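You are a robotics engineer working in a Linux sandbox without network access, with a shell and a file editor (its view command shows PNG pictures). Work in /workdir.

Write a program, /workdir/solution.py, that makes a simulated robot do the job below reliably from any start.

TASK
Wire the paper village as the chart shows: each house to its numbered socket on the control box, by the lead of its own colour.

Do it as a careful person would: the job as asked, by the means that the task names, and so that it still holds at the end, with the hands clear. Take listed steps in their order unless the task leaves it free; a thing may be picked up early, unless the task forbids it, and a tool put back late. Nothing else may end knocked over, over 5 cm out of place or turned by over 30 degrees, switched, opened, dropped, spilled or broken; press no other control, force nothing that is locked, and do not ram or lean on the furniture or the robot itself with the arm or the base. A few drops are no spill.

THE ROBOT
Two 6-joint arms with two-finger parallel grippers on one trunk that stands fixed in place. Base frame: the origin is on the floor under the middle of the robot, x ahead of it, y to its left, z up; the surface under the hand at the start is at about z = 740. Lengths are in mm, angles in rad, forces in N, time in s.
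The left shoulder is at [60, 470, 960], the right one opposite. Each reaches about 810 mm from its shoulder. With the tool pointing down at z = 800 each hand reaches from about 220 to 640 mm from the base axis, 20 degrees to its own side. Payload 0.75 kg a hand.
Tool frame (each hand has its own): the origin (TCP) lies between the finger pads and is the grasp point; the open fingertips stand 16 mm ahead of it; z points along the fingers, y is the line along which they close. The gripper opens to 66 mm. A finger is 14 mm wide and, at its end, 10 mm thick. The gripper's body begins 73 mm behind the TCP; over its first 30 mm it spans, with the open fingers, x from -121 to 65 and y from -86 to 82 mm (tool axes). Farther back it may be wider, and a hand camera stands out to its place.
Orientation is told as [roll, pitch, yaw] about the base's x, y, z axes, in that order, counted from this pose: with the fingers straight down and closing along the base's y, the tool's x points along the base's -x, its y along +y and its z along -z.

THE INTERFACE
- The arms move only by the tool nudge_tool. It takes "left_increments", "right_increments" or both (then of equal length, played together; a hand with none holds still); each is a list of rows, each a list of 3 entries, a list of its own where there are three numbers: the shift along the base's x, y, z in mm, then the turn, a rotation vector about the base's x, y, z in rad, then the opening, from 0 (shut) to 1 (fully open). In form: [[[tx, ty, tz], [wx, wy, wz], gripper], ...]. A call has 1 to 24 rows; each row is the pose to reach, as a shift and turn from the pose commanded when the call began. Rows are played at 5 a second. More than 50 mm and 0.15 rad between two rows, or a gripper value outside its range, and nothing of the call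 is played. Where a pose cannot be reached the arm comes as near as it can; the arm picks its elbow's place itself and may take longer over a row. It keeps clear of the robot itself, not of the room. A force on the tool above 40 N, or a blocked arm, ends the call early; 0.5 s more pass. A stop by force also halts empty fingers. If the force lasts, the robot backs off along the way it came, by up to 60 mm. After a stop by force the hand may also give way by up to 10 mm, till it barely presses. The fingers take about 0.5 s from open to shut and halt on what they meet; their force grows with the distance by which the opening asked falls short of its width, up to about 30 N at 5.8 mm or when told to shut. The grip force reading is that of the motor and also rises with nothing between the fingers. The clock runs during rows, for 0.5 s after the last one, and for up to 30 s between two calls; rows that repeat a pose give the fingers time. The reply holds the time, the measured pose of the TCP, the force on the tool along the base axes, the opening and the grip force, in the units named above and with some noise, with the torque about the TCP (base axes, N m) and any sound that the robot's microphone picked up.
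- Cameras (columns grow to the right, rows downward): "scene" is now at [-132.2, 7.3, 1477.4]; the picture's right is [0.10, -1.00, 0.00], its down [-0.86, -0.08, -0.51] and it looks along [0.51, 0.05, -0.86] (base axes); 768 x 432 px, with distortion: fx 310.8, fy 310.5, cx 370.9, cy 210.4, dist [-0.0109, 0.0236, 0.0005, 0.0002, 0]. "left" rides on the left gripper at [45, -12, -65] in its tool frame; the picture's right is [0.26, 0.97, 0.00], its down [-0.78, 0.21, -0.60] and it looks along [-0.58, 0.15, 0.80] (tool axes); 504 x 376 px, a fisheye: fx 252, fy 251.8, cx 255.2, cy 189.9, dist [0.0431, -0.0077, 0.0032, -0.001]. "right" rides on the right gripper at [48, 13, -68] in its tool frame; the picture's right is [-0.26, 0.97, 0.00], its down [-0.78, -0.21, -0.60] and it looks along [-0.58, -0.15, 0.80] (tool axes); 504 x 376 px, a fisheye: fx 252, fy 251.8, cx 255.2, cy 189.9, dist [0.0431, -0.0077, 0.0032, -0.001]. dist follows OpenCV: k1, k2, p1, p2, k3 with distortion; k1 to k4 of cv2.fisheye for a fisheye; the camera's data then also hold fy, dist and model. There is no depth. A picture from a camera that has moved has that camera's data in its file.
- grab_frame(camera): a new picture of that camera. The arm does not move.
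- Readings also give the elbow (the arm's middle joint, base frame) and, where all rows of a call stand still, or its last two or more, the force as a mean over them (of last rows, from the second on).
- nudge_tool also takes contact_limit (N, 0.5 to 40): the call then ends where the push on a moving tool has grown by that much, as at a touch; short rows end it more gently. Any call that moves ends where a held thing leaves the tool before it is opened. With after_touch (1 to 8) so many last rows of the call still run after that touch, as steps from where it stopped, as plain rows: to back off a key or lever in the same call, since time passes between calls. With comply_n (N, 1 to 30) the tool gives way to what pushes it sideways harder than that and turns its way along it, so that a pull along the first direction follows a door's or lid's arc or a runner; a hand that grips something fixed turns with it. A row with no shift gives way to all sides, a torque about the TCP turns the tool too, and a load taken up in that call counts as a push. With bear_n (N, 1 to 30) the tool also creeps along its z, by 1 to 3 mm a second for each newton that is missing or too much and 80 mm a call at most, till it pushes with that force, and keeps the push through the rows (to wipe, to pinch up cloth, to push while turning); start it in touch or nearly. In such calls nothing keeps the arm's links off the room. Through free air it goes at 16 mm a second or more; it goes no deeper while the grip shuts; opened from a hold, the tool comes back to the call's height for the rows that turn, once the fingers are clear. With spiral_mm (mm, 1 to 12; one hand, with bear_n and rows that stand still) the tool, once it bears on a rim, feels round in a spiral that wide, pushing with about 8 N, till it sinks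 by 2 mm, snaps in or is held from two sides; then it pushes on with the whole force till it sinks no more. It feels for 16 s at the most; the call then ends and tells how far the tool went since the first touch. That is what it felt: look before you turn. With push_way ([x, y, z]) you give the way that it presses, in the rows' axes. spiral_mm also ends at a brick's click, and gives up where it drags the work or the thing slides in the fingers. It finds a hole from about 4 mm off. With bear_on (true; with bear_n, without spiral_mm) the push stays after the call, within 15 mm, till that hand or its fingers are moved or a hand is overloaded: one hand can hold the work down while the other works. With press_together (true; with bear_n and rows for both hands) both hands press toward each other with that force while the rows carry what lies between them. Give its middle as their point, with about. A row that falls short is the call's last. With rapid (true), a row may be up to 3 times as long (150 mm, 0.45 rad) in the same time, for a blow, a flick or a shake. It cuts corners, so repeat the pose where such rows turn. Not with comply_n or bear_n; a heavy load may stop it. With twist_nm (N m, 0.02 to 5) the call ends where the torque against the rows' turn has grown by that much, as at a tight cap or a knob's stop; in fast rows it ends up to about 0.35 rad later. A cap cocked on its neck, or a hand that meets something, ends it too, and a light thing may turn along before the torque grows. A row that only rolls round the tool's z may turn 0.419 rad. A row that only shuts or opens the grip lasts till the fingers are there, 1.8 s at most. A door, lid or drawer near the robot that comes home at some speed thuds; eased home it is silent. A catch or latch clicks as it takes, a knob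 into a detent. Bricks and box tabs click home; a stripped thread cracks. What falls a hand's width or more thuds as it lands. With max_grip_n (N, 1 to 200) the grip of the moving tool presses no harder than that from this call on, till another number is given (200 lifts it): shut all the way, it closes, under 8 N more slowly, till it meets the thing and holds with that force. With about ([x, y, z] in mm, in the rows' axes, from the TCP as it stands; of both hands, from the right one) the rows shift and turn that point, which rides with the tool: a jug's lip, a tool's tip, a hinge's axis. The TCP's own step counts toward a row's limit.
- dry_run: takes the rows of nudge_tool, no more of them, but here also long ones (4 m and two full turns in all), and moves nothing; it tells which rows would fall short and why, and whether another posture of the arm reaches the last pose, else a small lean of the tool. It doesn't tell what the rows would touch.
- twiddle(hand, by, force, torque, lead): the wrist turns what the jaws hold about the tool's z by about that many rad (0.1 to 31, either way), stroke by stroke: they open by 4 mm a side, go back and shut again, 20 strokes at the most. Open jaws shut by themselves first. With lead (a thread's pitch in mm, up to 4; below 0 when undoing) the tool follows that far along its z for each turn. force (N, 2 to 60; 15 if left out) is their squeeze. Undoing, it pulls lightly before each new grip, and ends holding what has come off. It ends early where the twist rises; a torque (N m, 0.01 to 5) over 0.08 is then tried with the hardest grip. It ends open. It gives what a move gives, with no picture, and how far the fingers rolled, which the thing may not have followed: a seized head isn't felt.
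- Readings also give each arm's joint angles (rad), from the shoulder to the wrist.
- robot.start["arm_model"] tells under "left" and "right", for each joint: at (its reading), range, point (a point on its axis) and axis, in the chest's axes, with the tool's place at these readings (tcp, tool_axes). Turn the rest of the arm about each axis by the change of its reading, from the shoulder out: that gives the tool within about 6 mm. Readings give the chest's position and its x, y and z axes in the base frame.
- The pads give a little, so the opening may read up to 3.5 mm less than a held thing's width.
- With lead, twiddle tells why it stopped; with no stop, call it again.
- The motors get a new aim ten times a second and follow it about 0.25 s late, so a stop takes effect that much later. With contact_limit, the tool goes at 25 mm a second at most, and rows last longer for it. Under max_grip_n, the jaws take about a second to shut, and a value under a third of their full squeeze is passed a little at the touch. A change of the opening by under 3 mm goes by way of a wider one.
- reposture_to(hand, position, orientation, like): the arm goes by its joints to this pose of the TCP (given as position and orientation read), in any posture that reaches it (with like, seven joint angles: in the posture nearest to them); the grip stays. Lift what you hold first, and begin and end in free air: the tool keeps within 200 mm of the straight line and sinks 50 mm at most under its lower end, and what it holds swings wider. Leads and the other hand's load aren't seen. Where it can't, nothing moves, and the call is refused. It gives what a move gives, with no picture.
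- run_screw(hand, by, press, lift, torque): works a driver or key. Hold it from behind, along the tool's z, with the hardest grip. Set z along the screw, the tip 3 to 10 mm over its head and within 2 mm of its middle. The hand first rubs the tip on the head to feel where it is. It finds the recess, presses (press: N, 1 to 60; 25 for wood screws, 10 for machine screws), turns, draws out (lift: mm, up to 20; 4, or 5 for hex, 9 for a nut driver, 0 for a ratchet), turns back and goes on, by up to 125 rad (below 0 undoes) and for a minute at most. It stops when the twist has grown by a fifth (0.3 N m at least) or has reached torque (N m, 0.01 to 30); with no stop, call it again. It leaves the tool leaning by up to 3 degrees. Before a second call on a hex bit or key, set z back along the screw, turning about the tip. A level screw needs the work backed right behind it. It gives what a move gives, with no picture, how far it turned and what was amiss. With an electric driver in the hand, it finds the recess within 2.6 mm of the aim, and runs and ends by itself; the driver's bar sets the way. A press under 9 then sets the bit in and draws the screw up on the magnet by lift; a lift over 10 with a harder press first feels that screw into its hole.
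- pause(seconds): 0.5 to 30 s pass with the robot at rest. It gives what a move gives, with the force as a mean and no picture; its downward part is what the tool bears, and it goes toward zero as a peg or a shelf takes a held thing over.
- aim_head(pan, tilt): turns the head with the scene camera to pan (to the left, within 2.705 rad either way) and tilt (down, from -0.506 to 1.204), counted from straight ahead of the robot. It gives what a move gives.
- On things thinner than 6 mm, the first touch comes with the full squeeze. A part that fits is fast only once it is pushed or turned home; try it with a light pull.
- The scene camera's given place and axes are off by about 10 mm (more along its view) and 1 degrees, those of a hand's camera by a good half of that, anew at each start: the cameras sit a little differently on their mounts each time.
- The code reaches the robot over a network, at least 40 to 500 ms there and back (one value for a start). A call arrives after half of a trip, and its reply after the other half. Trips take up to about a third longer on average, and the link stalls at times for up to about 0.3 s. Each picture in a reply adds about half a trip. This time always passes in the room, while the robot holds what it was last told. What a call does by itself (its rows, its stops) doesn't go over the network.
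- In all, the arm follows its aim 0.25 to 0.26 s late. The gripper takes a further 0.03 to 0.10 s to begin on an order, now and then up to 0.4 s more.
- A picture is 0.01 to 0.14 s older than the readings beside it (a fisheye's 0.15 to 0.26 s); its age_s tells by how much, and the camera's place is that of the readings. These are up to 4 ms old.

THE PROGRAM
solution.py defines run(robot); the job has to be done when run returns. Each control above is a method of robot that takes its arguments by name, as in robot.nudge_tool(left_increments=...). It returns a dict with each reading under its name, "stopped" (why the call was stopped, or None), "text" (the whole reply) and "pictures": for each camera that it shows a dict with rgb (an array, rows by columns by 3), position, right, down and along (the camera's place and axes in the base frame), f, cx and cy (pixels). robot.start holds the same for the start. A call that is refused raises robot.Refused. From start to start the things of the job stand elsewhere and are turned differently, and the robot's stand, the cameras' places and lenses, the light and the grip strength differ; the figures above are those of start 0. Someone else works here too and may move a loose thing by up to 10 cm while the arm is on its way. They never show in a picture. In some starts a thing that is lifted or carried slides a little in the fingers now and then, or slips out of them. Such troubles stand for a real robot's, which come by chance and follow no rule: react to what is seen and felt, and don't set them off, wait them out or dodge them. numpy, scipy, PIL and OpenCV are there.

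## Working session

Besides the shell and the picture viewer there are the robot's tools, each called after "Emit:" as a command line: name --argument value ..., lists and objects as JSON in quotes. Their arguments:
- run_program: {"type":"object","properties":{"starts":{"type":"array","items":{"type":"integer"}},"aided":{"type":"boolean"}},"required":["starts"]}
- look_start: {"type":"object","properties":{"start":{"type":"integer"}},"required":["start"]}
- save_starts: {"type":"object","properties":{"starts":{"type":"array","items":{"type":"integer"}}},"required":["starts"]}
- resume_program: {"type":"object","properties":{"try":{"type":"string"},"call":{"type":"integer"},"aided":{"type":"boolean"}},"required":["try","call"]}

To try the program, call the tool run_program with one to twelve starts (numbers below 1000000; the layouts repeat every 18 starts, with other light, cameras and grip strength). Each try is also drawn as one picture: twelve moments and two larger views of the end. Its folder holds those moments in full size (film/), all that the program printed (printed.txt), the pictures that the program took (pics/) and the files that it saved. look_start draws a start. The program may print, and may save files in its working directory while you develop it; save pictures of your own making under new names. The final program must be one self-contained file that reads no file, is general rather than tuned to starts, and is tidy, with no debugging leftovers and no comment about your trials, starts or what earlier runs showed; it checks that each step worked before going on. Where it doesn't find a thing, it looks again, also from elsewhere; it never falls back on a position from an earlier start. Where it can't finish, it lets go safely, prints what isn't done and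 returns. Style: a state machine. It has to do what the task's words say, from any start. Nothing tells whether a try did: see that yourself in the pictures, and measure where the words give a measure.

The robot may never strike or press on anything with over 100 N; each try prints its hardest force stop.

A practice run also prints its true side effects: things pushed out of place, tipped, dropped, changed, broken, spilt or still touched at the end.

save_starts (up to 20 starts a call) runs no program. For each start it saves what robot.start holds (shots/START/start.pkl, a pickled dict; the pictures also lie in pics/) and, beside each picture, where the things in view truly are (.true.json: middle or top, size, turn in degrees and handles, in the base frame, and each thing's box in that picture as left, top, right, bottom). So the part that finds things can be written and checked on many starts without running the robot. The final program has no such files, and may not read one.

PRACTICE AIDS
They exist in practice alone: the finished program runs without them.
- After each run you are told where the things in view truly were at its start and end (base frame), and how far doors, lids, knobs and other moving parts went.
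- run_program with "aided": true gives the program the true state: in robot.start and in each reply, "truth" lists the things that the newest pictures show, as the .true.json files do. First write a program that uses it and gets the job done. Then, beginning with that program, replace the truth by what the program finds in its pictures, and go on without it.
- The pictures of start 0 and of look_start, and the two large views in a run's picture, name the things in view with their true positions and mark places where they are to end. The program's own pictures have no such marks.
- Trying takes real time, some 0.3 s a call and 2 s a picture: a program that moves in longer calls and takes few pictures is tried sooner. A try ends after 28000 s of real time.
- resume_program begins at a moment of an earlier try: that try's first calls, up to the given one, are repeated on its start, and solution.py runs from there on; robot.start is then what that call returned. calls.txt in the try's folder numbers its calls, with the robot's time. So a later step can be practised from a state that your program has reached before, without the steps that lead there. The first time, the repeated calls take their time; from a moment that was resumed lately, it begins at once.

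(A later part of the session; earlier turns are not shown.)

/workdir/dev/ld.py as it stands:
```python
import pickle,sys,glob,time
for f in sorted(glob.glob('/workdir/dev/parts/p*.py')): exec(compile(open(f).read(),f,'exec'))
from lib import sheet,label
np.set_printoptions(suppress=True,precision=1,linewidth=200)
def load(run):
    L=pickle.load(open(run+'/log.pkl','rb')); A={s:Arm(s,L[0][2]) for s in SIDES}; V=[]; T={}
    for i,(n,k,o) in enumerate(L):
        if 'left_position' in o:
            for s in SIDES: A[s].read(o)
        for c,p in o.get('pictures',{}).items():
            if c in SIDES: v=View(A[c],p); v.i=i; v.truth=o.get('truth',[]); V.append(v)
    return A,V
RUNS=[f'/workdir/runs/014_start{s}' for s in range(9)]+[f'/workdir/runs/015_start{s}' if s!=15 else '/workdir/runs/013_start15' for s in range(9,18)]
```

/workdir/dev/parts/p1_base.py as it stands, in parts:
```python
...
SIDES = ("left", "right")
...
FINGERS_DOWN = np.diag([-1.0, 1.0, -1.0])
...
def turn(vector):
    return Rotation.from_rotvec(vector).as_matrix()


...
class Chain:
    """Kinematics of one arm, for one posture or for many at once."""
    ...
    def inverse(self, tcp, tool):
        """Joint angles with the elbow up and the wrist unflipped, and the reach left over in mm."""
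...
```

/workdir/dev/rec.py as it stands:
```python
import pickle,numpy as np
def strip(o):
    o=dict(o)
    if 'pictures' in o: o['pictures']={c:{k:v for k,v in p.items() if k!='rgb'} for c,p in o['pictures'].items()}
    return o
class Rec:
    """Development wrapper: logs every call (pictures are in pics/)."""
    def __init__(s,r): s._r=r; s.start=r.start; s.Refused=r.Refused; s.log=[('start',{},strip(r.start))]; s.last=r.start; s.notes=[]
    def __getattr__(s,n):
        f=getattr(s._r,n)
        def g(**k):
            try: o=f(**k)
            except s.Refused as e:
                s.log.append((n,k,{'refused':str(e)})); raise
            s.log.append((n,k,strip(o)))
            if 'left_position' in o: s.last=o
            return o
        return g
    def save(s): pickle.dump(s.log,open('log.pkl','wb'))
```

```bash
cd /workdir/dev; cat > fr.py <<'E'
from ld import *
def cmds(run):
    L=pickle.load(open(run+'/log.pkl','rb')); S=L[0][2]; out={}
    for s in SIDES:
        ch=Chain(S['arm_model'][s],np.array(S['chest position']))
        def meas(o): return np.array(o[s+'_position']),Rotation.from_euler('xyz',o[s+'_orientation']).as_matrix()@FINGERS_DOWN
        p,R=meas(S); qm=ch.inverse(p,R)[0]; rec=[]; seg=0
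        for i,(n,k,o) in enumerate(L):
            if n!='nudge_tool' or 'refused' in o: continue
            rows=k.get(s+'_increments'); q1=ch.inverse(*meas(o))[0]
            if rows:
                P=np.array([p]+[p+r[0] for r in rows]); RR=np.array([R]+[turn(r[1])@R for r in rows]); p,R=P[-1],RR[-1]
                Q=ch.inverse(P,RR)[0]
                rec.append(dict(i=i,seg=seg,Q=Q,q0=qm,q1=q1,stop=o['stopped'],opt={a:b for a,b in k.items() if 'incr' not in a},text=o['text'],F=np.array(o[s+'_wrist_force']),p=np.array(o[s+'_position']),t=o['time']))
                if o['stopped']: p,R=meas(o); seg+=1
                elif 'bear_n' in k: seg+=1; rec[-1]['lost']=True
            qm=q1
        out[s]=rec
    return out
if __name__=='__main__':
    C=cmds('/workdir/runs/016_start0')
    for s in SIDES:
      for r in C[s]:
        if 30<=r['i']<=125: print(r['i'],s[0],len(r['Q'])-1,'dq',(r['q1']-r['q0'])*1e3,'dc',(r['Q'][-1]-r['Q'][0])*1e3,'lag',(r['Q'][-1]-r['q1'])*1e3,list(r['opt'])[:1] or '')
E
python fr.py
```

```text
30 l 5 dq [  19.5 -139.5   65.2  100.8   46.5  -93.5] dc [  34.6 -181.3   85.9   99.6   66.3  -95.5] lag [ -9.4  -4.5   0.7  13.5 -29.8 -17.1] 
31 l 12 dq [  86.    87.  -204.4  223.8  214.3 -623.8] dc [  87.   113.5 -229.9  225.4  240.9 -618.9] lag [ -8.5  22.  -24.9  15.1  -3.2 -12.2] 
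32 l 6 dq [-20.1  94.6  12.7 -65.5 -90.   69.9] dc [ -25.2  105.5   24.3  -77.8 -104.1   88.3] lag [-13.6  32.9 -13.3   2.8 -17.3   6.2] 
33 l 3 dq [  0.1   9.1   6.7 -11.3  -5.5  16.9] dc [-0.1  0.  -0.6  0.   0.2 -0.6] lag [-13.7  23.8 -20.6  14.2 -11.7 -11.3] 
34 l 4 dq [  -2.3 -109.1  -15.5   52.    84.9  -92.9] dc [  -5.2 -132.3  -19.    53.9   88.   -97. ] lag [-16.6   0.6 -24.1  16.1  -8.5 -15.5] 
35 l 22 dq [ -254.3   -23.3  -776.8   847.6   921.9 -1686.7] dc [ -234.1    -9.6  -762.2   824.2   933.6 -1683.9] lag [  3.6  14.3  -9.4  -7.3   3.2 -12.6] 
38 l 21 dq [ 228.3  -27.6  836.8 -787.6 -972.1 1599.6] dc [ 208.9  -15.6  817.3 -760.5 -980.7 1589.4] lag [-15.8  26.3 -29.   19.8  -5.4 -22.9] 
40 l 4 dq [-10.   94.5 -10.8 -27.3 -91.   73.3] dc [-10.7  98.  -14.2 -24.5 -96.5  74.3] lag [-16.6  29.7 -32.3  22.5 -10.8 -21.8] 
41 l 4 dq [ -2.9  31.2  -3.4 -11.3 -29.4  11.2] dc [ -0.9  33.9  -5.5 -11.1 -22.9  16. ] lag [-14.5  32.5 -34.5  22.8  -4.3 -17. ] 
42 l 3 dq [ 5.9  5.5 -5.6 -5.2 17.6 13. ] dc [12.9  4.3 -1.8 -1.7 10.1  7.4] lag [ -7.5  31.3 -30.7  26.3 -11.7 -22.6] 
43 l 3 dq [ -5.6  -2.9   0.9  10.9  -9.  -19.5] dc [-14.9  -7.3  17.6   8.8 -17.  -15.9] lag [-16.8  26.8 -14.   24.1 -19.8 -19. ] 
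45 l 5 dq [   1.2 -114.6    7.4   56.    85.3  -69.8] dc [  11.9 -136.5   -2.9   51.9  101.4  -73.3] lag [ -6.1   5.  -24.2  20.1  -3.7 -22.5] 
46 l 17 dq [ 321.9  468.2 -792.6   32.8   -4.8 -815.9] dc [ 332.7  485.8 -809.3   21.3   17.6 -796.9] lag [  4.7  22.6 -40.9   8.6  18.6  -3.5] 
47 l 2 dq [  9.3  -7.7  -2.7 -18.8   2.5  24.7] dc [  8.8 -35.8 -10.5 -18.7   8.   21.1] lag [  4.3  -5.5 -48.7   8.7  24.1  -7. ] 
49 l 3 dq [-24.   -0.1 -62.6  54.   36.2 -76.7] dc [-33.4  22.  -62.9  56.2  36.9 -80.6] lag [ -5.2  16.6 -49.1  10.8  24.8 -11. ] 
50 l 2 dq [ -7.7  20.3 -24.4   7.4  13.5 -12.8] dc [ -9.8  22.4 -17.    5.4   6.1 -15.5] lag [ -7.3  18.8 -41.7   8.8  17.3 -13.7] 
51 l 6 dq [ -34.3   57.9 -134.    78.1   94.8 -153.1] dc [-0.  0. -0.  0.  0. -0.] lag [ 26.9 -39.1  92.2 -69.3 -77.5 139.4] ['bear_n']
52 l 3 dq [ 0.2 -0.8 10.4 -2.  -2.5  0.8] dc [-0.1 -4.1 -0.5  1.9 12.6 -3.1] lag [ -0.3  -3.2 -10.9   3.8  15.2  -3.9] 
53 l 4 dq [ 19.5 -82.4  22.2  16.5  63.6  -2.3] dc [ 26.9 -99.9  44.5   9.   48.7   4. ] lag [  7.1 -20.7  11.4  -3.6   0.2   2.4] 
55 l 13 dq [-493.2 -463.5  143.3  594.5  803.1 -569. ] dc [-504.6 -444.8  167.6  585.4  781.4 -597.4] lag [ -4.3  -2.   35.7 -12.7 -21.4 -26. ] 
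102 l 14 dq [ 273.5  -42.5  361.9 -314.4 -618.4 1221.1] dc [ 267.1  -18.8  329.8 -281.3 -619.8 1230. ] lag [ -7.2  13.3  16.4  19.2 -30.1 -15.6] 
103 l 13 dq [ 126.9  581.8 -564.4 -124.5  350.   869.4] dc [ 126.5  555.9 -521.2 -117.9  316.2  882.5] lag [ -7.6 -12.6  59.6  25.8 -63.9  -2.5] 
105 l 4 dq [ -5.8  43.   10.6  11.8 -72.3   7.5] dc [-16.2  49.    4.6  12.9 -72.9   7.4] lag [-18.1  -6.7  53.6  26.9 -64.5  -2.6] 
106 l 2 dq [-0.1  3.1 12.3  0.8 -5.3  9.7] dc [5.  5.  3.2 1.7 0.2 2.1] lag [-12.9  -4.8  44.5  27.8 -59.1 -10.2] 
107 l 2 dq [ -0.2   1.9 -14.8   1.3  11.7  -9.7] dc [  5.6   1.2 -22.3   1.6  10.2 -16.3] lag [ -7.1  -5.5  37.   28.1 -60.5 -16.8] 
108 l 3 dq [  2.8  17.2   3.8  -2.3 -32.7   2.9] dc [  2.9  20.8   0.1  -3.7 -29.6  14.5] lag [ -7.   -1.9  33.3  26.7 -57.4  -5.2] 
109 l 3 dq [-0.2  3.6 -4.4  2.1  7.7  5.6] dc [-12.4   4.3  -3.9   4.3  13.    3.7] lag [-19.3  -1.2  33.8  28.9 -52.2  -7.2] 
110 l 3 dq [-0.2  0.8  0.1  0.4  3.4 -5.6] dc [ -2.    1.3   1.6  -2.1   1.2 -11.4] lag [-21.1  -0.7  35.3  26.3 -54.4 -13.1] 
112 l 5 dq [ -3.6 -71.9   0.5  -1.9  79.8 -11.7] dc [  -1.3 -108.4    2.8   -1.6   75.9  -12.2] lag [-18.8 -37.2  37.6  26.7 -58.4 -13.6] 
113 l 23 dq [ -261.6  -597.4  1274.   -903.  -1315.1  -956.5] dc [ -247.4  -512.3  1217.8  -991.2 -1250.   -889.1] lag [ -4.5  48.  -18.6 -61.6   6.7  53.8] 
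114 l 2 dq [  10.    25.5   28.  -299.1   11.7  305.9] dc [  23.8   27.9   40.8 -289.3   23.7  307.8] lag [  9.2  50.3  -5.8 -51.7  18.7  55.7] 
116 l 3 dq [ -15.3   -0.   -43.7  160.2    0.8 -184.5] dc [ -32.8  -12.   -53.6  149.4  -12.5 -179.8] lag [ -8.2  38.4 -15.7 -62.5   5.4  60.4] 
117 l 2 dq [-21.8  11.5 -18.   12.8 -13.9 -26.8] dc [-18.6  17.7 -20.4  25.5  -8.2 -38.4] lag [ -4.9  44.5 -18.  -49.8  11.   48.8] 
118 l 2 dq [ 2.1  1.3 -1.5  5.7  6.4 -6.2] dc [ 14.1 -16.4  -1.1  13.4  10.5 -12. ] lag [  7.1  26.8 -17.7 -42.1  15.1  43.1] 
119 l 2 dq [  4.2  -7.5  -3.6  17.    5.  -18.5] dc [  1.1 -12.9   0.1   6.3  -3.9  -4.5] lag [  4.   21.4 -14.  -52.8   6.2  57.1] 
120 l 2 dq [-1.3 -0.4  8.8  1.6 -6.9 13.6] dc [-14.2  28.   15.6 -12.6  -7.   20.7] lag [ -9.   49.8  -7.2 -67.    6.   64.2] 
121 l 6 dq [ -44.    39.7 -139.8  539.4   81.4 -590.5] dc [ 0.   0.  -0.3  0.8  0.1 -0.8] lag [  35.1   10.1  132.3 -605.7  -75.3  654. ] ['bear_n']
122 l 3 dq [ -0.3  -0.5   0.7  31.4  12.1 -29.8] dc [  0.  -12.8  -0.5  34.8  17.  -35.4] lag [  0.4 -12.2  -1.1   3.4   4.9  -5.7] 
123 l 4 dq [  19.4 -129.1   32.6   93.8   72.   -86.6] dc [  28.9 -129.7   39.3   84.6   74.6  -78.6] lag [  9.9 -12.9   5.6  -5.8   7.5   2.3] 
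125 l 11 dq [ -73.6  129.1 -915.8  747.3 1393.9 -518.3] dc [ -91.1  128.8 -899.6  755.9 1385.9 -527.6] lag [ -7.6 -13.1  21.8   2.8  -0.4  -7. ] 
58 r 23 dq [ 556.    87.9  643.7 -572.5 -756.3 2058.6] dc [ 546.6   98.4  633.2 -557.  -780.9 2059.9] lag [ -8.2  10.8  -7.7  10.1 -27.6  -2.6] 
60 r 4 dq [ -20.    81.8   11.6  -36.  -142.2   21.9] dc [ -29.8   84.1   19.2  -31.1 -140.9   15.8] lag [-18.   13.2  -0.1  15.  -26.3  -8.8] 
61 r 2 dq [ 3.1  4.2  2.3  4.5  9.5 -1. ] dc [ 10.3   2.1   5.6   7.7   7.1 -12.7] lag [-10.7  11.1   3.2  18.2 -28.8 -20.5] 
62 r 2 dq [ -2.8   0.5  -0.9   1.2 -10.2  -7.3] dc [-10.6 -13.9  -3.8  -4.2 -13.3  -3. ] lag [-18.5  -3.3   0.2  12.8 -31.9 -16.3] 
63 r 3 dq [  0.4  24.   -5.6  -5.6 -22.4  16.8] dc [  8.7  39.3 -11.7 -12.3 -23.1  29.7] lag [-10.2  12.   -5.9   6.2 -32.7  -3.4] 
64 r 3 dq [  4.7  -1.4   5.1 -16.4  -5.1   7.2] dc [ 4.4  4.6 17.3 -6.6 -1.   4.2] lag [-10.5  18.    6.3  16.  -28.6  -6.4] 
65 r 3 dq [ 1.4  1.3 -1.2  9.2  9.3 -4.1] dc [-14.7   6.2  -9.9  14.5   9.2 -12.1] lag [-26.7  22.8  -2.4  21.3 -28.7 -14.4] 
67 r 4 dq [ -14.1 -107.7   -1.2   44.4  102.5  -59.9] dc [  -5.3 -141.4   -3.2   38.8  104.3  -61.8] lag [-17.8 -10.9  -4.5  15.6 -26.9 -16.3] 
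68 r 17 dq [-511.8  -95.7  354.1 -942.3 -778.6 -748.8] dc [-496.4  -60.3  344.2 -955.1 -740.2 -725.8] lag [ -2.4  24.5 -14.3   2.9  11.5   6.7] 
70 r 3 dq [  -8.8   -7.1  -47.5  153.1   25.8 -172.9] dc [  -7.9  -26.1  -60.2  168.4   29.5 -188. ] lag [ -1.5   5.5 -27.   18.3  15.3  -8.4] 
71 r 2 dq [ -7.1  17.8 -27.4  82.    7.  -80. ] dc [ -7.5  37.6 -24.6  64.9   0.8 -68.5] lag [ -1.8  25.3 -24.2   1.1   9.2   3. ] 
72 r 6 dq [  -6.5   28.8  -72.7  193.5   42.2 -215.1] dc [ 1.2 -0.   2.  -4.7 -0.3  7.4] lag [   5.9   -3.5   50.4 -197.1  -33.3  225.5] ['bear_n']
73 r 3 dq [  0.8  -0.6   1.4  38.5   5.9 -30.6] dc [  1.  -15.5   0.9  63.   14.5 -63.9] lag [  0.2 -14.9  -0.5  24.5   8.6 -33.3] 
74 r 4 dq [  23.6 -140.7   34.8  176.8   75.9 -173.7] dc [  31.6 -140.1   41.7  147.4   73.5 -139.1] lag [  8.2 -14.4   6.4  -4.8   6.2   1.2] 
76 r 12 dq [ -13.9  103.8 -906.4  862.8 1440.1 -600.2] dc [ -26.1  107.6 -897.5  870.  1431.3 -607.6] lag [ -4.  -10.5  15.2   2.4  -2.6  -6.2] 
79 r 14 dq [  -1.7 -346.6  802.8 -232.3 -823.3  971.3] dc [  -0.5 -348.   801.9 -221.7 -833.4  961.8] lag [ -2.7 -12.   14.2  13.1 -12.8 -15.7] 
80 r 13 dq [  64.5  312.3  100.6 -361.8  -70.2 1151.6] dc [  53.7  320.9   99.4 -364.6  -91.7 1157.6] lag [-13.5  -3.5  13.   10.3 -34.3  -9.6] 
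82 r 4 dq [  -2.1   89.4   10.2  -24.5 -112.8   58.9] dc [  -5.7   97.9   11.7  -26.6 -110.5   56.3] lag [-17.    5.1  14.5   8.1 -32.  -12.2] 
83 r 4 dq [ -7.   44.7 -11.4 -11.8 -21.5  12.1] dc [ -3.4  43.1 -16.5 -15.1 -25.1  18. ] lag [-13.4   3.5   9.4   4.8 -35.6  -6.4] 
84 r 3 dq [ 4.3  0.1  2.7 -8.3  0.2  4.2] dc [14.4 -2.1 18.1 -3.7 -4.3  6.5] lag [ -3.3   1.3  24.7   9.4 -40.   -4. ] 
85 r 3 dq [ 4.5 -2.2  5.5 -0.2 -0.4  9.9] dc [-5.6 -2.8  1.7  8.9 -4.8  2.1] lag [-13.4   0.6  21.   18.5 -44.5 -11.8] 
87 r 5 dq [ -10.2 -141.    -8.    75.1  117.6  -97.1] dc [ -11.6 -162.9  -18.1   63.9  133.1 -102.7] lag [-14.8 -21.3  10.9   7.4 -29.  -17.4] 
88 r 21 dq [  583.4   545.1  -904.1  -134.6  -110.3 -1156. ] dc [  603.9   568.9  -928.4  -133.7   -76.7 -1143.2] lag [  5.6   2.6 -13.5   8.3   4.6  -4.6] 
89 r 3 dq [  6.1   1.8 -41.7 -29.1  15.8  26.2] dc [  7.7 -28.4 -39.2 -22.2  17.1  21.9] lag [  7.2 -27.6 -10.9  15.2   5.9  -8.9] 
90 r 2 dq [ 1.6 -2.6 18.4 10.9 -4.3 -1.4] dc [  1.5 -10.4  34.7  11.3  -9.  -12.7] lag [  7.1 -35.5   5.4  15.7   1.1 -20.2] 
92 r 3 dq [-24.3  -2.5 -33.5  20.4  15.  -53.2] dc [-30.4  -2.3 -50.3  19.5  21.6 -48.6] lag [  1.  -35.3 -11.4  14.7   7.7 -15.6] 
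93 r 2 dq [ -2.3   0.8 -21.4   2.8   2.7 -13.4] dc [ -6.4  33.  -23.7   5.9   5.6 -14.5] lag [ -3.1  -3.  -13.7  17.8  10.6 -16.6] 
94 r 2 dq [-3.8 11.4 -9.5  2.  10.3 -0.3] dc [-4.   9.9 -3.7  3.   3.6 -1.3] lag [ -3.3  -4.6  -7.8  18.9   3.9 -17.6] 
95 r 6 dq [-24.7  35.6 -72.4  41.4  34.5 -76. ] dc [ 0.7 -0.1  1.  -0.5 -0.5  1.3] lag [ 22.1 -40.2  65.6 -23.1 -31.1  59.7] ['bear_n']
96 r 3 dq [ 0.7  0.4 -0.3  0.8  7.2  1.1] dc [ 0.6 -5.3  0.6  4.4 12.1 -5.8] lag [-0.2 -5.7  0.8  3.6  4.9 -6.9] 
97 r 4 dq [ 26.1 -83.4  35.8  13.5  53.8  -1. ] dc [  30.1 -104.7   52.5   12.4   47.3    4. ] lag [  3.8 -26.9  17.6   2.4  -1.6  -1.9] 
99 r 13 dq [-627.6 -481.1  105.4  659.8  905.9 -829.6] dc [-630.6 -481.9  124.2  643.2  890.  -854. ] lag [  0.8 -27.7  36.4 -14.1 -17.6 -26.4] 
125 r 11 dq [ 17.6   1.   64.4 -29.6 -34.4 -13.9] dc [ 22.8   2.8  70.6 -26.  -37.8 -14.2] lag [  7.7 -15.5  48.1 -12.4 -22.5 -23.5] 
```

```bash
cd /workdir/dev; cat > fr2.py <<'E'
from ld import *
for run in ['016_start0','016_start9']:
  L=pickle.load(open('/workdir/runs/'+run+'/log.pkl','rb')); S=L[0][2]
  for s in SIDES:
    ch=Chain(S['arm_model'][s],np.array(S['chest position']))
    def meas(o): return ch.inverse(np.array(o[s+'_position']),Rotation.from_euler('xyz',o[s+'_orientation']).as_matrix()@FINGERS_DOWN)[0]
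    D=[]
    for i in range(1,len(L)-1):
        n,k,o=L[i]; n2,k2,o2=L[i+1]
        if k.get(s+'_increments') and not k2.get(s+'_increments') and s+'_position' in o2 and not o['stopped']:
            D.append(np.r_[(meas(o2)-meas(o))*1e3,np.array(o2[s+'_position'])-o[s+'_position'],o2['time']-o['time']])
    D=np.array(D); print(run,s,len(D),'rms',np.sqrt((D**2).mean(0)),'median abs',np.median(np.abs(D),0))
print(L[32][2]['text']); print(L[34][2]['text']); print(L[34][2].keys()); print(L[57][2]['text']);print(L[58][2]['text']);print(L[59][2]['text'])
E
python fr2.py
```

```text
016_start0 left 0 rms nan median abs nan
016_start0 right 1 rms [0.8 1.  1.1 0.4 0.1 1.2 0.4 0.1 0.1 3.7] median abs [0.8 1.  1.1 0.4 0.1 1.2 0.4 0.1 0.1 3.7]
016_start9 left 0 rms nan median abs nan
016_start9 right 1 rms [0.4 0.2 1.9 0.7 0.2 0.5 0.4 0.2 0.3 3.7] median abs [0.4 0.2 1.9 0.7 0.2 0.5 0.4 0.2 0.3 3.7]
time: 65.7
left_position: [407.0, 245.4, 1004.6]
left_orientation: [0.072, 0.374, 0.024]
left_wrist_force: [-2.7, 1.5, -1.3]
left_torque: [0.03, -0.07, 0.03]
left_gripper_width: 66.0
left_gripper_force: 0.0
left_joint angles: [0.515, 0.443, 0.0, 1.178, 0.133, 1.878, 0.541]
left_elbow: [219.7, 378.4, 1205.0]
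right_position: [418.5, 81.4, 773.4]
right_orientation: [0.307, -0.454, -0.169]
right_wrist_force: [6.3, 12.4, -4.6]
right_torque: [-0.12, 0.09, 0.01]
right_gripper_width: 11.6
right_gripper_force: 33.5
right_joint angles: [1.087, 1.07, 0.0, 0.867, -0.436, 0.801, 1.426]
right_elbow: [195.5, -211.9, 1051.4]
right joints allow a turn about the tool's z of: [1.571, -4.363]
chest position: [0.1, -0.1, 960.1]
chest axes: [[1.0, 0.0, 0.0], [0.0, 1.0, 0.0], [0.0, 0.0, 1.0]]
taken
dict_keys(['stopped', 'text', 'taken', 'truth', 'pictures'])
time: 134.3
left_position: [407.4, 245.8, 1004.0]
left_orientation: [0.071, 0.377, 0.023]
left_wrist_force: [-0.8, -0.5, -0.3]
left_torque: [-0.01, -0.03, 0.01]
left_gripper_width: 66.0
left_gripper_force: 0.1
left_joint angles: [0.513, 0.449, 0.0, 1.175, 0.133, 1.881, 0.538]
left_elbow: [223.4, 379.2, 1204.3]
right_position: [439.6, 74.3, 796.2]
right_orientation: [0.325, -0.485, -0.098]
right_wrist_force: [-2.8, 15.5, -3.5]
right_torque: [-0.05, 0.22, 0.14]
right_gripper_width: 11.6
right_gripper_force: 33.1
right_joint angles: [1.044, 1.011, 0.0, 0.918, -0.408, 0.74, 1.297]
right_elbow: [205.7, -224.9, 1069.0]
right joints allow a turn about the tool's z of: [1.745, -4.363]
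chest position: [-0.1, 0.0, 960.1]
chest axes: [[1.0, 0.0, 0.0002], [0.0, 1.0, -0.0001], [-0.0002, 0.0001, 1.0]]
stops so far: 1
time: 136.7
left_position: [407.4, 245.8, 1004.0]
left_orientation: [0.071, 0.377, 0.023]
left_wrist_force: [0.5, 0.2, -0.5]
left_torque: [0.0, -0.02, 0.0]
left_gripper_width: 66.0
left_gripper_force: 0.1
left_joint angles: [0.513, 0.449, 0.0, 1.175, 0.133, 1.881, 0.538]
left_elbow: [223.4, 379.2, 1204.3]
right_position: [438.9, 24.4, 810.5]
right_orientation: [0.028, -0.599, -0.117]
right_wrist_force: [0.0, -2.1, 0.2]
right_torque: [0.03, 0.09, 0.03]
right_gripper_width: 11.6
right_gripper_force: 32.7
right_joint angles: [1.082, 0.998, 0.0, 0.902, -0.628, 1.065, 1.454]
right_elbow: [193.8, -220.0, 1072.9]
right joints allow a turn about the tool's z of: [1.571, -4.363]
chest position: [0.1, -0.1, 960.1]
chest axes: [[1.0, 0.0, 0.0], [0.0, 1.0, 0.0], [0.0, 0.0, 1.0]]
stops so far: 1
time: 139.3
left_position: [407.4, 245.8, 1004.0]
left_orientation: [0.071, 0.377, 0.023]
left_wrist_force: [-0.3, 0.5, 0.6]
left_torque: [-0.01, 0.01, 0.01]
left_gripper_width: 66.0
left_gripper_force: 0.0
left_joint angles: [0.513, 0.449, 0.0, 1.175, 0.133, 1.881, 0.538]
left_elbow: [223.4, 379.2, 1204.3]
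right_position: [399.9, 60.4, 763.6]
right_orientation: [0.024, -0.548, -0.052]
right_wrist_force: [-4.6, -11.3, 2.1]
right_torque: [0.05, -0.02, -0.02]
right_gripper_width: 11.6
right_gripper_force: 33.9
right_joint angles: [1.154, 1.138, 0.0, 0.764, -0.574, 1.077, 1.435]
right_elbow: [182.2, -198.2, 1034.2]
right joints allow a turn about the tool's z of: [1.571, -4.363]
chest position: [0.1, -0.1, 960.1]
chest axes: [[1.0, 0.0, 0.0], [0.0, 1.0, 0.0], [0.0, 0.0, 1.0]]
stops so far: 1/workdir/dev/fr2.py:12: RuntimeWarning: Mean of empty slice.
  D=np.array(D); print(run,s,len(D),'rms',np.sqrt((D**2).mean(0)),'median abs',np.median(np.abs(D),0))
numpy/_core/_methods.py:144: RuntimeWarning: invalid value encountered in scalar divide
  ret = ret.dtype.type(ret / rcount)
numpy/_core/fromnumeric.py:3860: RuntimeWarning: Mean of empty slice.
  return _methods._mean(a, axis=axis, dtype=dtype,
```

```bash
cd /workdir/dev; cat > fr3.py <<'E'
from fr import *
for run in ['016_start0','016_start9']:
  C=cmds('/workdir/runs/'+run)
  for s in SIDES:
    R=C[s]; print(run,s)
    for j in range(6):
      same=[];rev=[];small=[]
      for a,b in zip(R,R[1:]):
        if a['stop'] or b['stop'] or a['opt'] or b['opt'] or a['seg']!=b['seg'] or min(a['p'][2],b['p'][2])<764: continue
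        dcall=b['Q'][-1]-b['Q'][0]
        if np.abs(dcall[:3]).max()>0.12: continue
        last=[d for d in np.diff(a['Q'][:,j]) if abs(d)>1e-4]
        if not last or abs(a['q1'][j]-a['q0'][j])<0.004: continue
        d0=np.sign(last[-1]); dc=dcall[j]*1e3*d0; dq=(b['q1'][j]-b['q0'][j])*1e3*d0
        (same if dc>0 else rev).append((dc,dq-dc))
      same=np.array(same); rev=np.array(rev)
      print('  j',j,'same n',len(same),'mean %.1f sd %.1f'%(same[:,1].mean(),same[:,1].std()),' rev n',len(rev),'mean %.1f sd %.1f'%(rev[:,1].mean(),rev[:,1].std()))
      if run[-1]=='9' and s=='left' and j in(1,2,4): print('      ',' '.join('%.0f:%.0f'%tuple(x) for x in sorted(map(tuple,np.r_[same,rev]))))
E
python fr3.py
```

```text
016_start0 left
  j 0 same n 12 mean -0.1 sd 3.6  rev n 15 mean 10.5 sd 4.1
  j 1 same n 17 mean -1.4 sd 4.4  rev n 13 mean 22.5 sd 9.0
  j 2 same n 13 mean 1.9 sd 4.5  rev n 17 mean 9.1 sd 7.0
  j 3 same n 17 mean 0.1 sd 7.0  rev n 17 mean 1.5 sd 7.0
  j 4 same n 14 mean 0.7 sd 5.0  rev n 21 mean 2.7 sd 11.1
  j 5 same n 20 mean 2.0 sd 5.7  rev n 15 mean 6.0 sd 7.7
016_start0 right
  j 0 same n 11 mean -2.2 sd 2.6  rev n 8 mean 9.9 sd 4.2
  j 1 same n 8 mean -2.4 sd 4.2  rev n 9 mean 20.4 sd 10.1
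  j 2 same n 9 mean -0.1 sd 6.3  rev n 14 mean 8.9 sd 7.2
  j 3 same n 13 mean 0.9 sd 6.4  rev n 10 mean 2.4 sd 8.0
  j 4 same n 8 mean 2.2 sd 6.5  rev n 17 mean 2.8 sd 3.8
  j 5 same n 11 mean 3.2 sd 5.9  rev n 11 mean 9.8 sd 7.9
016_start9 left
  j 0 same n 33 mean 0.1 sd 3.7  rev n 18 mean 8.1 sd 3.4
  j 1 same n 30 mean -1.0 sd 3.9  rev n 17 mean 18.7 sd 11.5
       -82:9 -72:41 -39:7 -33:30 -31:31 -30:21 -30:29 -28:28 -27:27 -27:23 -21:21 -19:19 -17:18 -2:2 -1:3 -0:1 -0:8 0:3 1:-4 2:1 2:-2 5:-1 6:3 7:0 9:2 9:-4 11:-11 14:4 17:-7 29:-7 30:1 32:-3 67:0 75:-3 77:-4 80:-0 81:-1 85:-0 85:-6 87:0 88:-3 89:2 89:9 90:4 94:-4 99:0 103:-0
  j 2 same n 30 mean -0.6 sd 5.9  rev n 32 mean 7.3 sd 8.8
       -106:7 -90:-3 -89:3 -87:6 -86:-17 -84:18 -84:1 -79:1 -70:15 -69:7 -68:1 -59:17 -50:13 -42:14 -41:11 -37:22 -23:7 -23:17 -23:4 -21:15 -20:12 -20:10 -19:11 -16:16 -15:15 -15:15 -15:8 -14:-1 -13:-14 -13:4 -9:4 -5:-5 0:11 1:4 1:8 2:-1 2:3 4:1 5:-6 9:-3 10:5 11:-7 12:2 14:-9 15:0 16:-7 16:-3 17:0 17:-2 19:9 19:-12 20:0 21:-8 23:-3 25:-1 26:3 30:4 30:-13 31:-6 32:4 42:6 57:3
  j 3 same n 32 mean -0.2 sd 7.2  rev n 27 mean 2.8 sd 11.6
  j 4 same n 33 mean -2.0 sd 6.7  rev n 24 mean 2.6 sd 4.8
       -122:7 -22:-4 -20:-1 -19:3 -17:0 -16:4 -14:5 -12:5 -12:1 -12:12 -12:-1 -12:-3 -11:-7 -10:1 -10:8 -9:3 -9:1 -9:8 -9:9 -8:4 -6:-3 -2:-5 -0:9 -0:4 0:1 1:6 1:5 4:-3 5:-0 5:-3 6:-3 6:-0 7:-16 9:4 9:-7 14:-11 20:-2 21:7 22:8 22:-6 23:-8 29:-4 29:3 32:-7 32:8 33:2 48:-7 50:-1 54:-2 55:5 60:3 97:-3 114:3 115:-4 119:-5 131:-3 196:-24
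  j 5 same n 27 mean -0.5 sd 9.5  rev n 30 mean 8.4 sd 10.7
016_start9 right
  j 0 same n 37 mean -1.7 sd 7.2  rev n 35 mean 9.5 sd 2.5
  j 1 same n 39 mean 0.4 sd 7.4  rev n 34 mean 20.5 sd 17.9
  j 2 same n 46 mean 0.8 sd 11.5  rev n 33 mean 10.1 sd 9.1
  j 3 same n 40 mean 1.5 sd 19.2  rev n 45 mean 1.5 sd 18.2
  j 4 same n 42 mean -1.2 sd 9.2  rev n 39 mean 1.1 sd 7.8
  j 5 same n 44 mean 5.6 sd 15.6  rev n 40 mean 7.5 sd 19.0
```

```bash
cd /workdir; for r in runs/00*_start0 runs/01[0-3]_start0; do echo "== $r $(wc -l < $r/calls.txt)"; grep -v '^import\|^from\|^$' $r/solution.py | cut -c1-170 | head -24; done 2>/dev/null | head -190
```

```text
== runs/003_start0 12
R0=np.diag([-1.,1.,-1.])
def rpy(o): return Rot.from_euler('xyz',o).as_matrix()@R0
class B:
    def __init__(s,robot): s.r=robot; s.last=robot.start; s.log=[robot.start]; s.g={'left':1.,'right':1.}
    def pose(s,h): return np.array(s.last[h+'_position']), rpy(s.last[h+'_orientation'])
    def call(s,name,**k):
        t=time.time(); o=getattr(s.r,name)(**k); 
        if 'left_position' in o: s.last=o
        s.log.append(o)
        print(name,'real',round(time.time()-t,2),'t',o.get('time'),'pics',list(o.get('pictures',{})),'stop',o.get('stopped'))
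        return o
    def move(s,h,p,R,g=None,**k):
        if g is not None: s.g[h]=g
        p0,Ra=s.pose(h); d=np.array(p)-p0; w=Rot.from_matrix(R@Ra.T).as_rotvec()
        n=int(max(1,np.ceil(np.linalg.norm(d)/30),np.ceil(np.linalg.norm(w)/0.12)))
        rows=[[list(d*(i+1)/n),list(w*(i+1)/n),s.g[h]] for i in range(n)]
        o=s.call('nudge_tool',**{h+'_increments':rows},**k)
        p1,R1=s.pose(h); print('   ',h,'err',np.round(p1-p,1),np.round(np.degrees(Rot.from_matrix(R1@R.T).as_rotvec()),1),'F',o[h+'_wrist_force'],'q',o[h+'_joint angles']
        return o
def run(robot):
    print(os.getcwd(), os.listdir('.'), os.path.exists('/workdir/dev'), [a for a in dir(robot) if not a.startswith('_')])
    b=B(robot)
    R=rpy([0,-0.52,0])
    o=b.move('left',[330,200,900],R); print(o['text'])
== runs/004_start0 53
def run(robot):
    b=B(robot)
    R=rpy([0,-0.52,0])
    b.move('left',[330,400,950],R)
    b.move('right',[330,-450,950],R)
    b.pic('scene')
    for h,ys in (('left',[280,200,120,40,-40,-120]),('right',[-400,-320,-240,-160,-80,0])):
        for y in ys:
            b.move(h,[410,y,800],R); b.pic(h)
        for y in ys[::-2]:
            b.move(h,[340,y,830],R); b.pic(h)
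        for y in ys[::2]:
            b.move(h,[400,y,880],rpy([0,-0.2,0])); b.pic(h)
        b.move(h,[330,ys[0]*1.2,950],R)
    b.save()
== runs/005_start0 34
def run(robot):
    b=E(robot); h='left'
    b.move('right',[330,-400,1000],R0)
    a=np.array([np.sin(0.02),np.cos(0.02),0]); th=np.radians(28); R=grip(a,th)
    c=np.array([422,91,746.])
    tcp=c-R[:,2]*13.5
    b.move(h,tcp+[-30,0,200],R); b.pic(h)
    b.go(h,tcp+[0,0,60],R,g=0.45); b.pic(h)
    b.go(h,tcp+[0,0,20],R,n=3); b.pic(h)
    b.go(h,tcp+[0,0,4],R,n=3,step=8); b.pic(h)
    b.go(h,tcp,R,n=2); b.pic(h)
    b.gripto(h,0); b.plugs(b.pic(h),'red')
    b.go(h,tcp+[0,0,50],R,n=1); b.plugs(b.pic(h),'red')
    a=np.array([1.,0,0]); R=grip(a,th)
    hole=np.array([470.5,279.2,772.4])
    tcp=hole-a*25-R[:,2]*13.5
    b.go(h,tcp+[-60,-50,30],R,n=1); b.plugs(b.pic(h),'red'); b.pic('scene')
    b.go(h,tcp+[-30,0,0],R,n=3); b.plugs(b.pic(h),'red')
    b.go(h,tcp+[-6,0,0],R,n=5); b.plugs(b.pic(h),'red')
    b.save()
== runs/006_start0 56
def show(b,o):
    p,R=b.pose('left'); print(np.round(p,1),np.round(np.degrees(o['left_orientation']),1),'F',o['left_wrist_force'],o['left_gripper_width'],o['time'],[l for l in o['text'
def run(robot):
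    b=E(robot); h='left'; b.g[h]=0
    print(robot.start.keys())
    o=b.call('pause',seconds=0.5); show(b,o)
    for i in range(12):
        o=b.call('nudge_tool',left_increments=[[[2.5,0,0],[0,0,0],0]]); show(b,o)
    b.plugs(b.pic(h),'red')
    o=b.call('nudge_tool',left_increments=[[[0,0,0],[0,0,0],0]]*10,bear_n=15,push_way=[1,0,0],spiral_mm=4); show(b,o)
    b.plugs(b.pic(h),'red')
    b.gripto(h,0.35); b.plugs(b.pic(h),'red')
    p,R=b.pose(h)
    b.move(h,p+[-15,0,25],R); b.plugs(b.pic(h),'red')
    b.move(h,p+[-15,50,35],R,g=1); b.plugs(b.pic(h),'red')
    b.save()
== runs/007_start0 173
def run(robot):
    b=B(robot); rng=np.random.default_rng(1)
    b.call('pause',seconds=1)
    R=rpy([0,-0.42,0])
    def both(dl,wl,dr,wr,n=1,hold=0):
        L=[[list(np.array(dl)*min(1,(i+1)/n)),list(np.array(wl)*min(1,(i+1)/n)),1] for i in range(n+hold)]
        Q=[[list(np.array(dr)*min(1,(i+1)/n)),list(np.array(wr)*min(1,(i+1)/n)),1] for i in range(n+hold)]
        return b.call('nudge_tool',left_increments=L,right_increments=Q)
    z=np.zeros(3)
    both(np.array([400,60,815])-b.pose('left')[0],[0,-0.42,0],np.array([400,-250,815])-b.pose('right')[0],[0,-0.42,0],n=8)
    for i in range(4): b.call('pause',seconds=0.5)
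    b.call('pause',seconds=5)
    for ax in range(3):
        for sg in (1,-1,-1,1):
            for i in range(4):
                d=np.eye(3)[ax]*sg*2.5; both(d,z,d,z)
            b.call('pause',seconds=0.5)
            if ax!=1 or True: b.pic('left')
    cur=np.zeros(6)
    for i in range(40):
        t=np.r_[rng.uniform(-10,10,3),rng.uniform(-.04,.04,3)] if i%3==0 else cur+np.r_[rng.uniform(-3,3,3),rng.uniform(-.01,.01,3)]
        d=t-cur; cur=t; both(d[:3],d[3:],d[:3],d[3:],n=1+i%2,hold=(i//2)%2)
        b.call('pause',seconds=0.5)
        if i%3==0: b.pic('left')
== runs/008_start0 58
def run(robot):
    b=E(robot)
    b.move('right',[350,-150,900],R0,g=0.3); b.move('right',[350,-150,900],R0)
    R=grip([0,-1,0],np.radians(62))
    b.move('left',[350,250,1020],R0)
    b.go('left',[350,60,940],R); b.pic('left')
    b.go('right',[350,-150,900],rpy([0,0,-np.pi/2])); b.pic('left')
    b.go('right',[350,-150,900],rpy([0,0,np.pi/2])); b.pic('left')
    b.go('left',[350,0,900],R); b.pic('left')
    b.go('right',[350,-150,900],R0); b.pic('left')
    b.go('right',[350,-350,1000],R0)
    # close views of plugs
    for p,Rr in (([300,229,775],grip([1,0,0],0.1)),([300,229,800],grip([1,0,0],-0.3)),([292,229,785],grip([0,1,0],0.2))):
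        b.move('left',[p[0],p[1],900],Rr); b.go('left',p,Rr); b.pic('left')
    b.move('left',[330,250,900],R0)
    for g in (1,0.6,0.3,0):
        b.move('left',[400,60,930],grip([1,0,0],0.9),g=g); b.gripto('left',g); b.pic('left')
    # reach near the plate
    b.move('left',[300,250,900],grip([0,1,0],0.35),g=0.35)
    p,Rc=B.pose(b,'left')
    for x in (260,240,225,200):
      for roll in (0,10,20):
        Rr=rv([0,np.radians(roll),0])@grip([0,1,0],0.35); t=np.array([x,250,746])-Rr[:,2]*12
        o=b.call('dry_run',left_increments=[[list(t-p),list(lv(Rr@Rc.T)),0.35]]); print(x,roll,o['text'])
== runs/009_start0 44
def run(robot):
    b=B(robot); A=Arm(b,'left',DQ)
    b.move('right',[330,-400,1000],R0)
    th=np.radians(20); a=np.array([0.,1,0]); ph=np.radians(33)
    R=rv(-a*ph)@grip(a,th); print(R)
    c=np.array([443,177,746.3]); zz=rv(-a*ph)@[0,0,-1.]
    tcp=c+zz*3-R[:,2]*16
    A.g=0.33
    A.move(tcp+[-60,0,150],R); A.settle(tcp+[-10,0,40],R); b.pic('left')
    A.settle(tcp+[0,0,8],R); b.pic('left')
    o=A.move(tcp+[0,0,-3],R,step=4,anchor=False); print('down',A.p-tcp,A.F); b.pic('left')
    o=A.grip(0); print('shut',A.p-tcp,A.F,o['left_gripper_width'],tr(o,'blue')); b.pic('left')
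    A.move(tcp+[-30,0,45],R); print(tr(b.pic('left'),'blue'))
    a=np.array([1.,0,0]); R=grip(a,th); zz=np.array([0,0,-1.])
    hole=np.array([470.5,46.2,772.3]); tcp=hole-a*24+zz*3-R[:,2]*16
    A.move(tcp+[-60,0,30],R); A.settle(tcp+[-50,0,25],R); o=b.pic('left'); print(A.p,tr(o,'blue'))
    A.settle(tcp+[-14,0,0],R); o=b.pic('left'); print(A.p,tr(o,'blue'))
    A.settle(tcp+[-4,0,0],R); o=b.pic('left'); print(A.p,tr(o,'blue'))
    b.save()
== runs/010_start0 52
np.set_printoptions(suppress=True,precision=1,linewidth=200)
def run(robot):
    b=B(robot); A=Arm(b,'left',DQ)
    b.move('right',[330,-400,1000],R0,quiet=True)
    th=np.radians(20); y=np.radians(10); a=np.array([-np.sin(y),np.cos(y),0])
    R=grip(a,th); c=np.array([292,229,746.3])-a*1
    tcp=c-R[:,2]*11
    A.g=0.4
    A.move(tcp+[0,0,150],R); A.move(tcp+[0,0,40],R);A.settle(tcp+[0,0,10],R,tol=1.2); b.pic('left')
    o=A.move(tcp+[0,0,-2],R,step=4,anchor=False); print('down',A.p-tcp,A.F)
    o=A.grip(0); print('shut',A.p-tcp,A.F,o['left_gripper_width'],tr(o,'yellow')); o=b.pic('left')
    A.move(tcp+[0,0,60],R); o=b.pic('left'); print(A.p,tr(o,'yellow'))
    a=np.array([1.,0,0]); R=grip(a,th)
    hole=np.array([470.6,169.7,772.3]); tcp=hole-a*23-R[:,2]*11
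    A.move(tcp+[-60,0,40],R); A.move(tcp+[-20,0,0],R)
    A.settle(tcp+[-4,0,0],R,tol=0.8); o=b.pic('left'); print(A.p-tcp,tr(o,'yellow'))
    for i in range(14):
        o=A.move(tcp+[-2+2*i,0,0],R,anchor=False) if i==0 else b.call('nudge_tool',left_increments=[[[2,0,0],[0,0,0],0]]*2); A.read()
        print(len(b.log)-1,A.p-tcp,A.F,tr(o,'yellow')[:1],notes(o))
        if A.F[0]<-22: break
    b.pic('left')
    for i in range(18):
        o=b.call('nudge_tool',left_increments=[[[-2.5,0,0],[0,0,0],0]]*2); A.read()
        print(len(b.log)-1,A.p-tcp,A.F,tr(o,'yellow')[:1],notes(o))
== runs/011_start0 108
np.set_printoptions(suppress=True,precision=1,linewidth=200)
KJ=np.array([130,300,240,150,115,100.])
def run(robot):
    b=B(robot); A=Arm(b,'left',DQ); A.g=0; A.lag=np.array([0,.012,0,0,0,0])
    th=np.radians(20); a=np.array([1.,0,0]); R=grip(a,th)
    hole=np.array([470.6,169.7,772.3]); tcp=hole-a*23-R[:,2]*11+[0,-0.4,0.5]
    for dy,dz in [(0,0),(2,0),(-2,0),(0,2),(0,-2),(3,0),(-3,0),(0,3),(0,-3),(4,0),(-4,0),(0,4),(0,-4)]:
        d=np.array([0,dy,dz])
        A.move(tcp+d+[-12,0,0],R); A.move(tcp+d+[-7,0,0],R); A.move(tcp+d+[-4,0,0],R);  A.move(tcp+d+[-2,0,0],R); e0=A.p-tcp
        o=A.move(tcp+d+[3,0,0],R,step=2,anchor=False); e1=A.p-tcp; F1=A.F
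        ex=A.J[:3].T@(a*16)/1000/KJ
        o=A.move(tcp+d+[12,0,0],R,step=2,anchor=False,extra=ex); e2=A.p-tcp
        print((dy,dz),e0,e1,F1,e2,A.F,tr(o,'yellow')[:1],notes(o))
        o=A.move(tcp+d+[-6,0,0],R,step=3,anchor=False,extra=-ex*0.7*(e2[0]>9))
    b.save()
```

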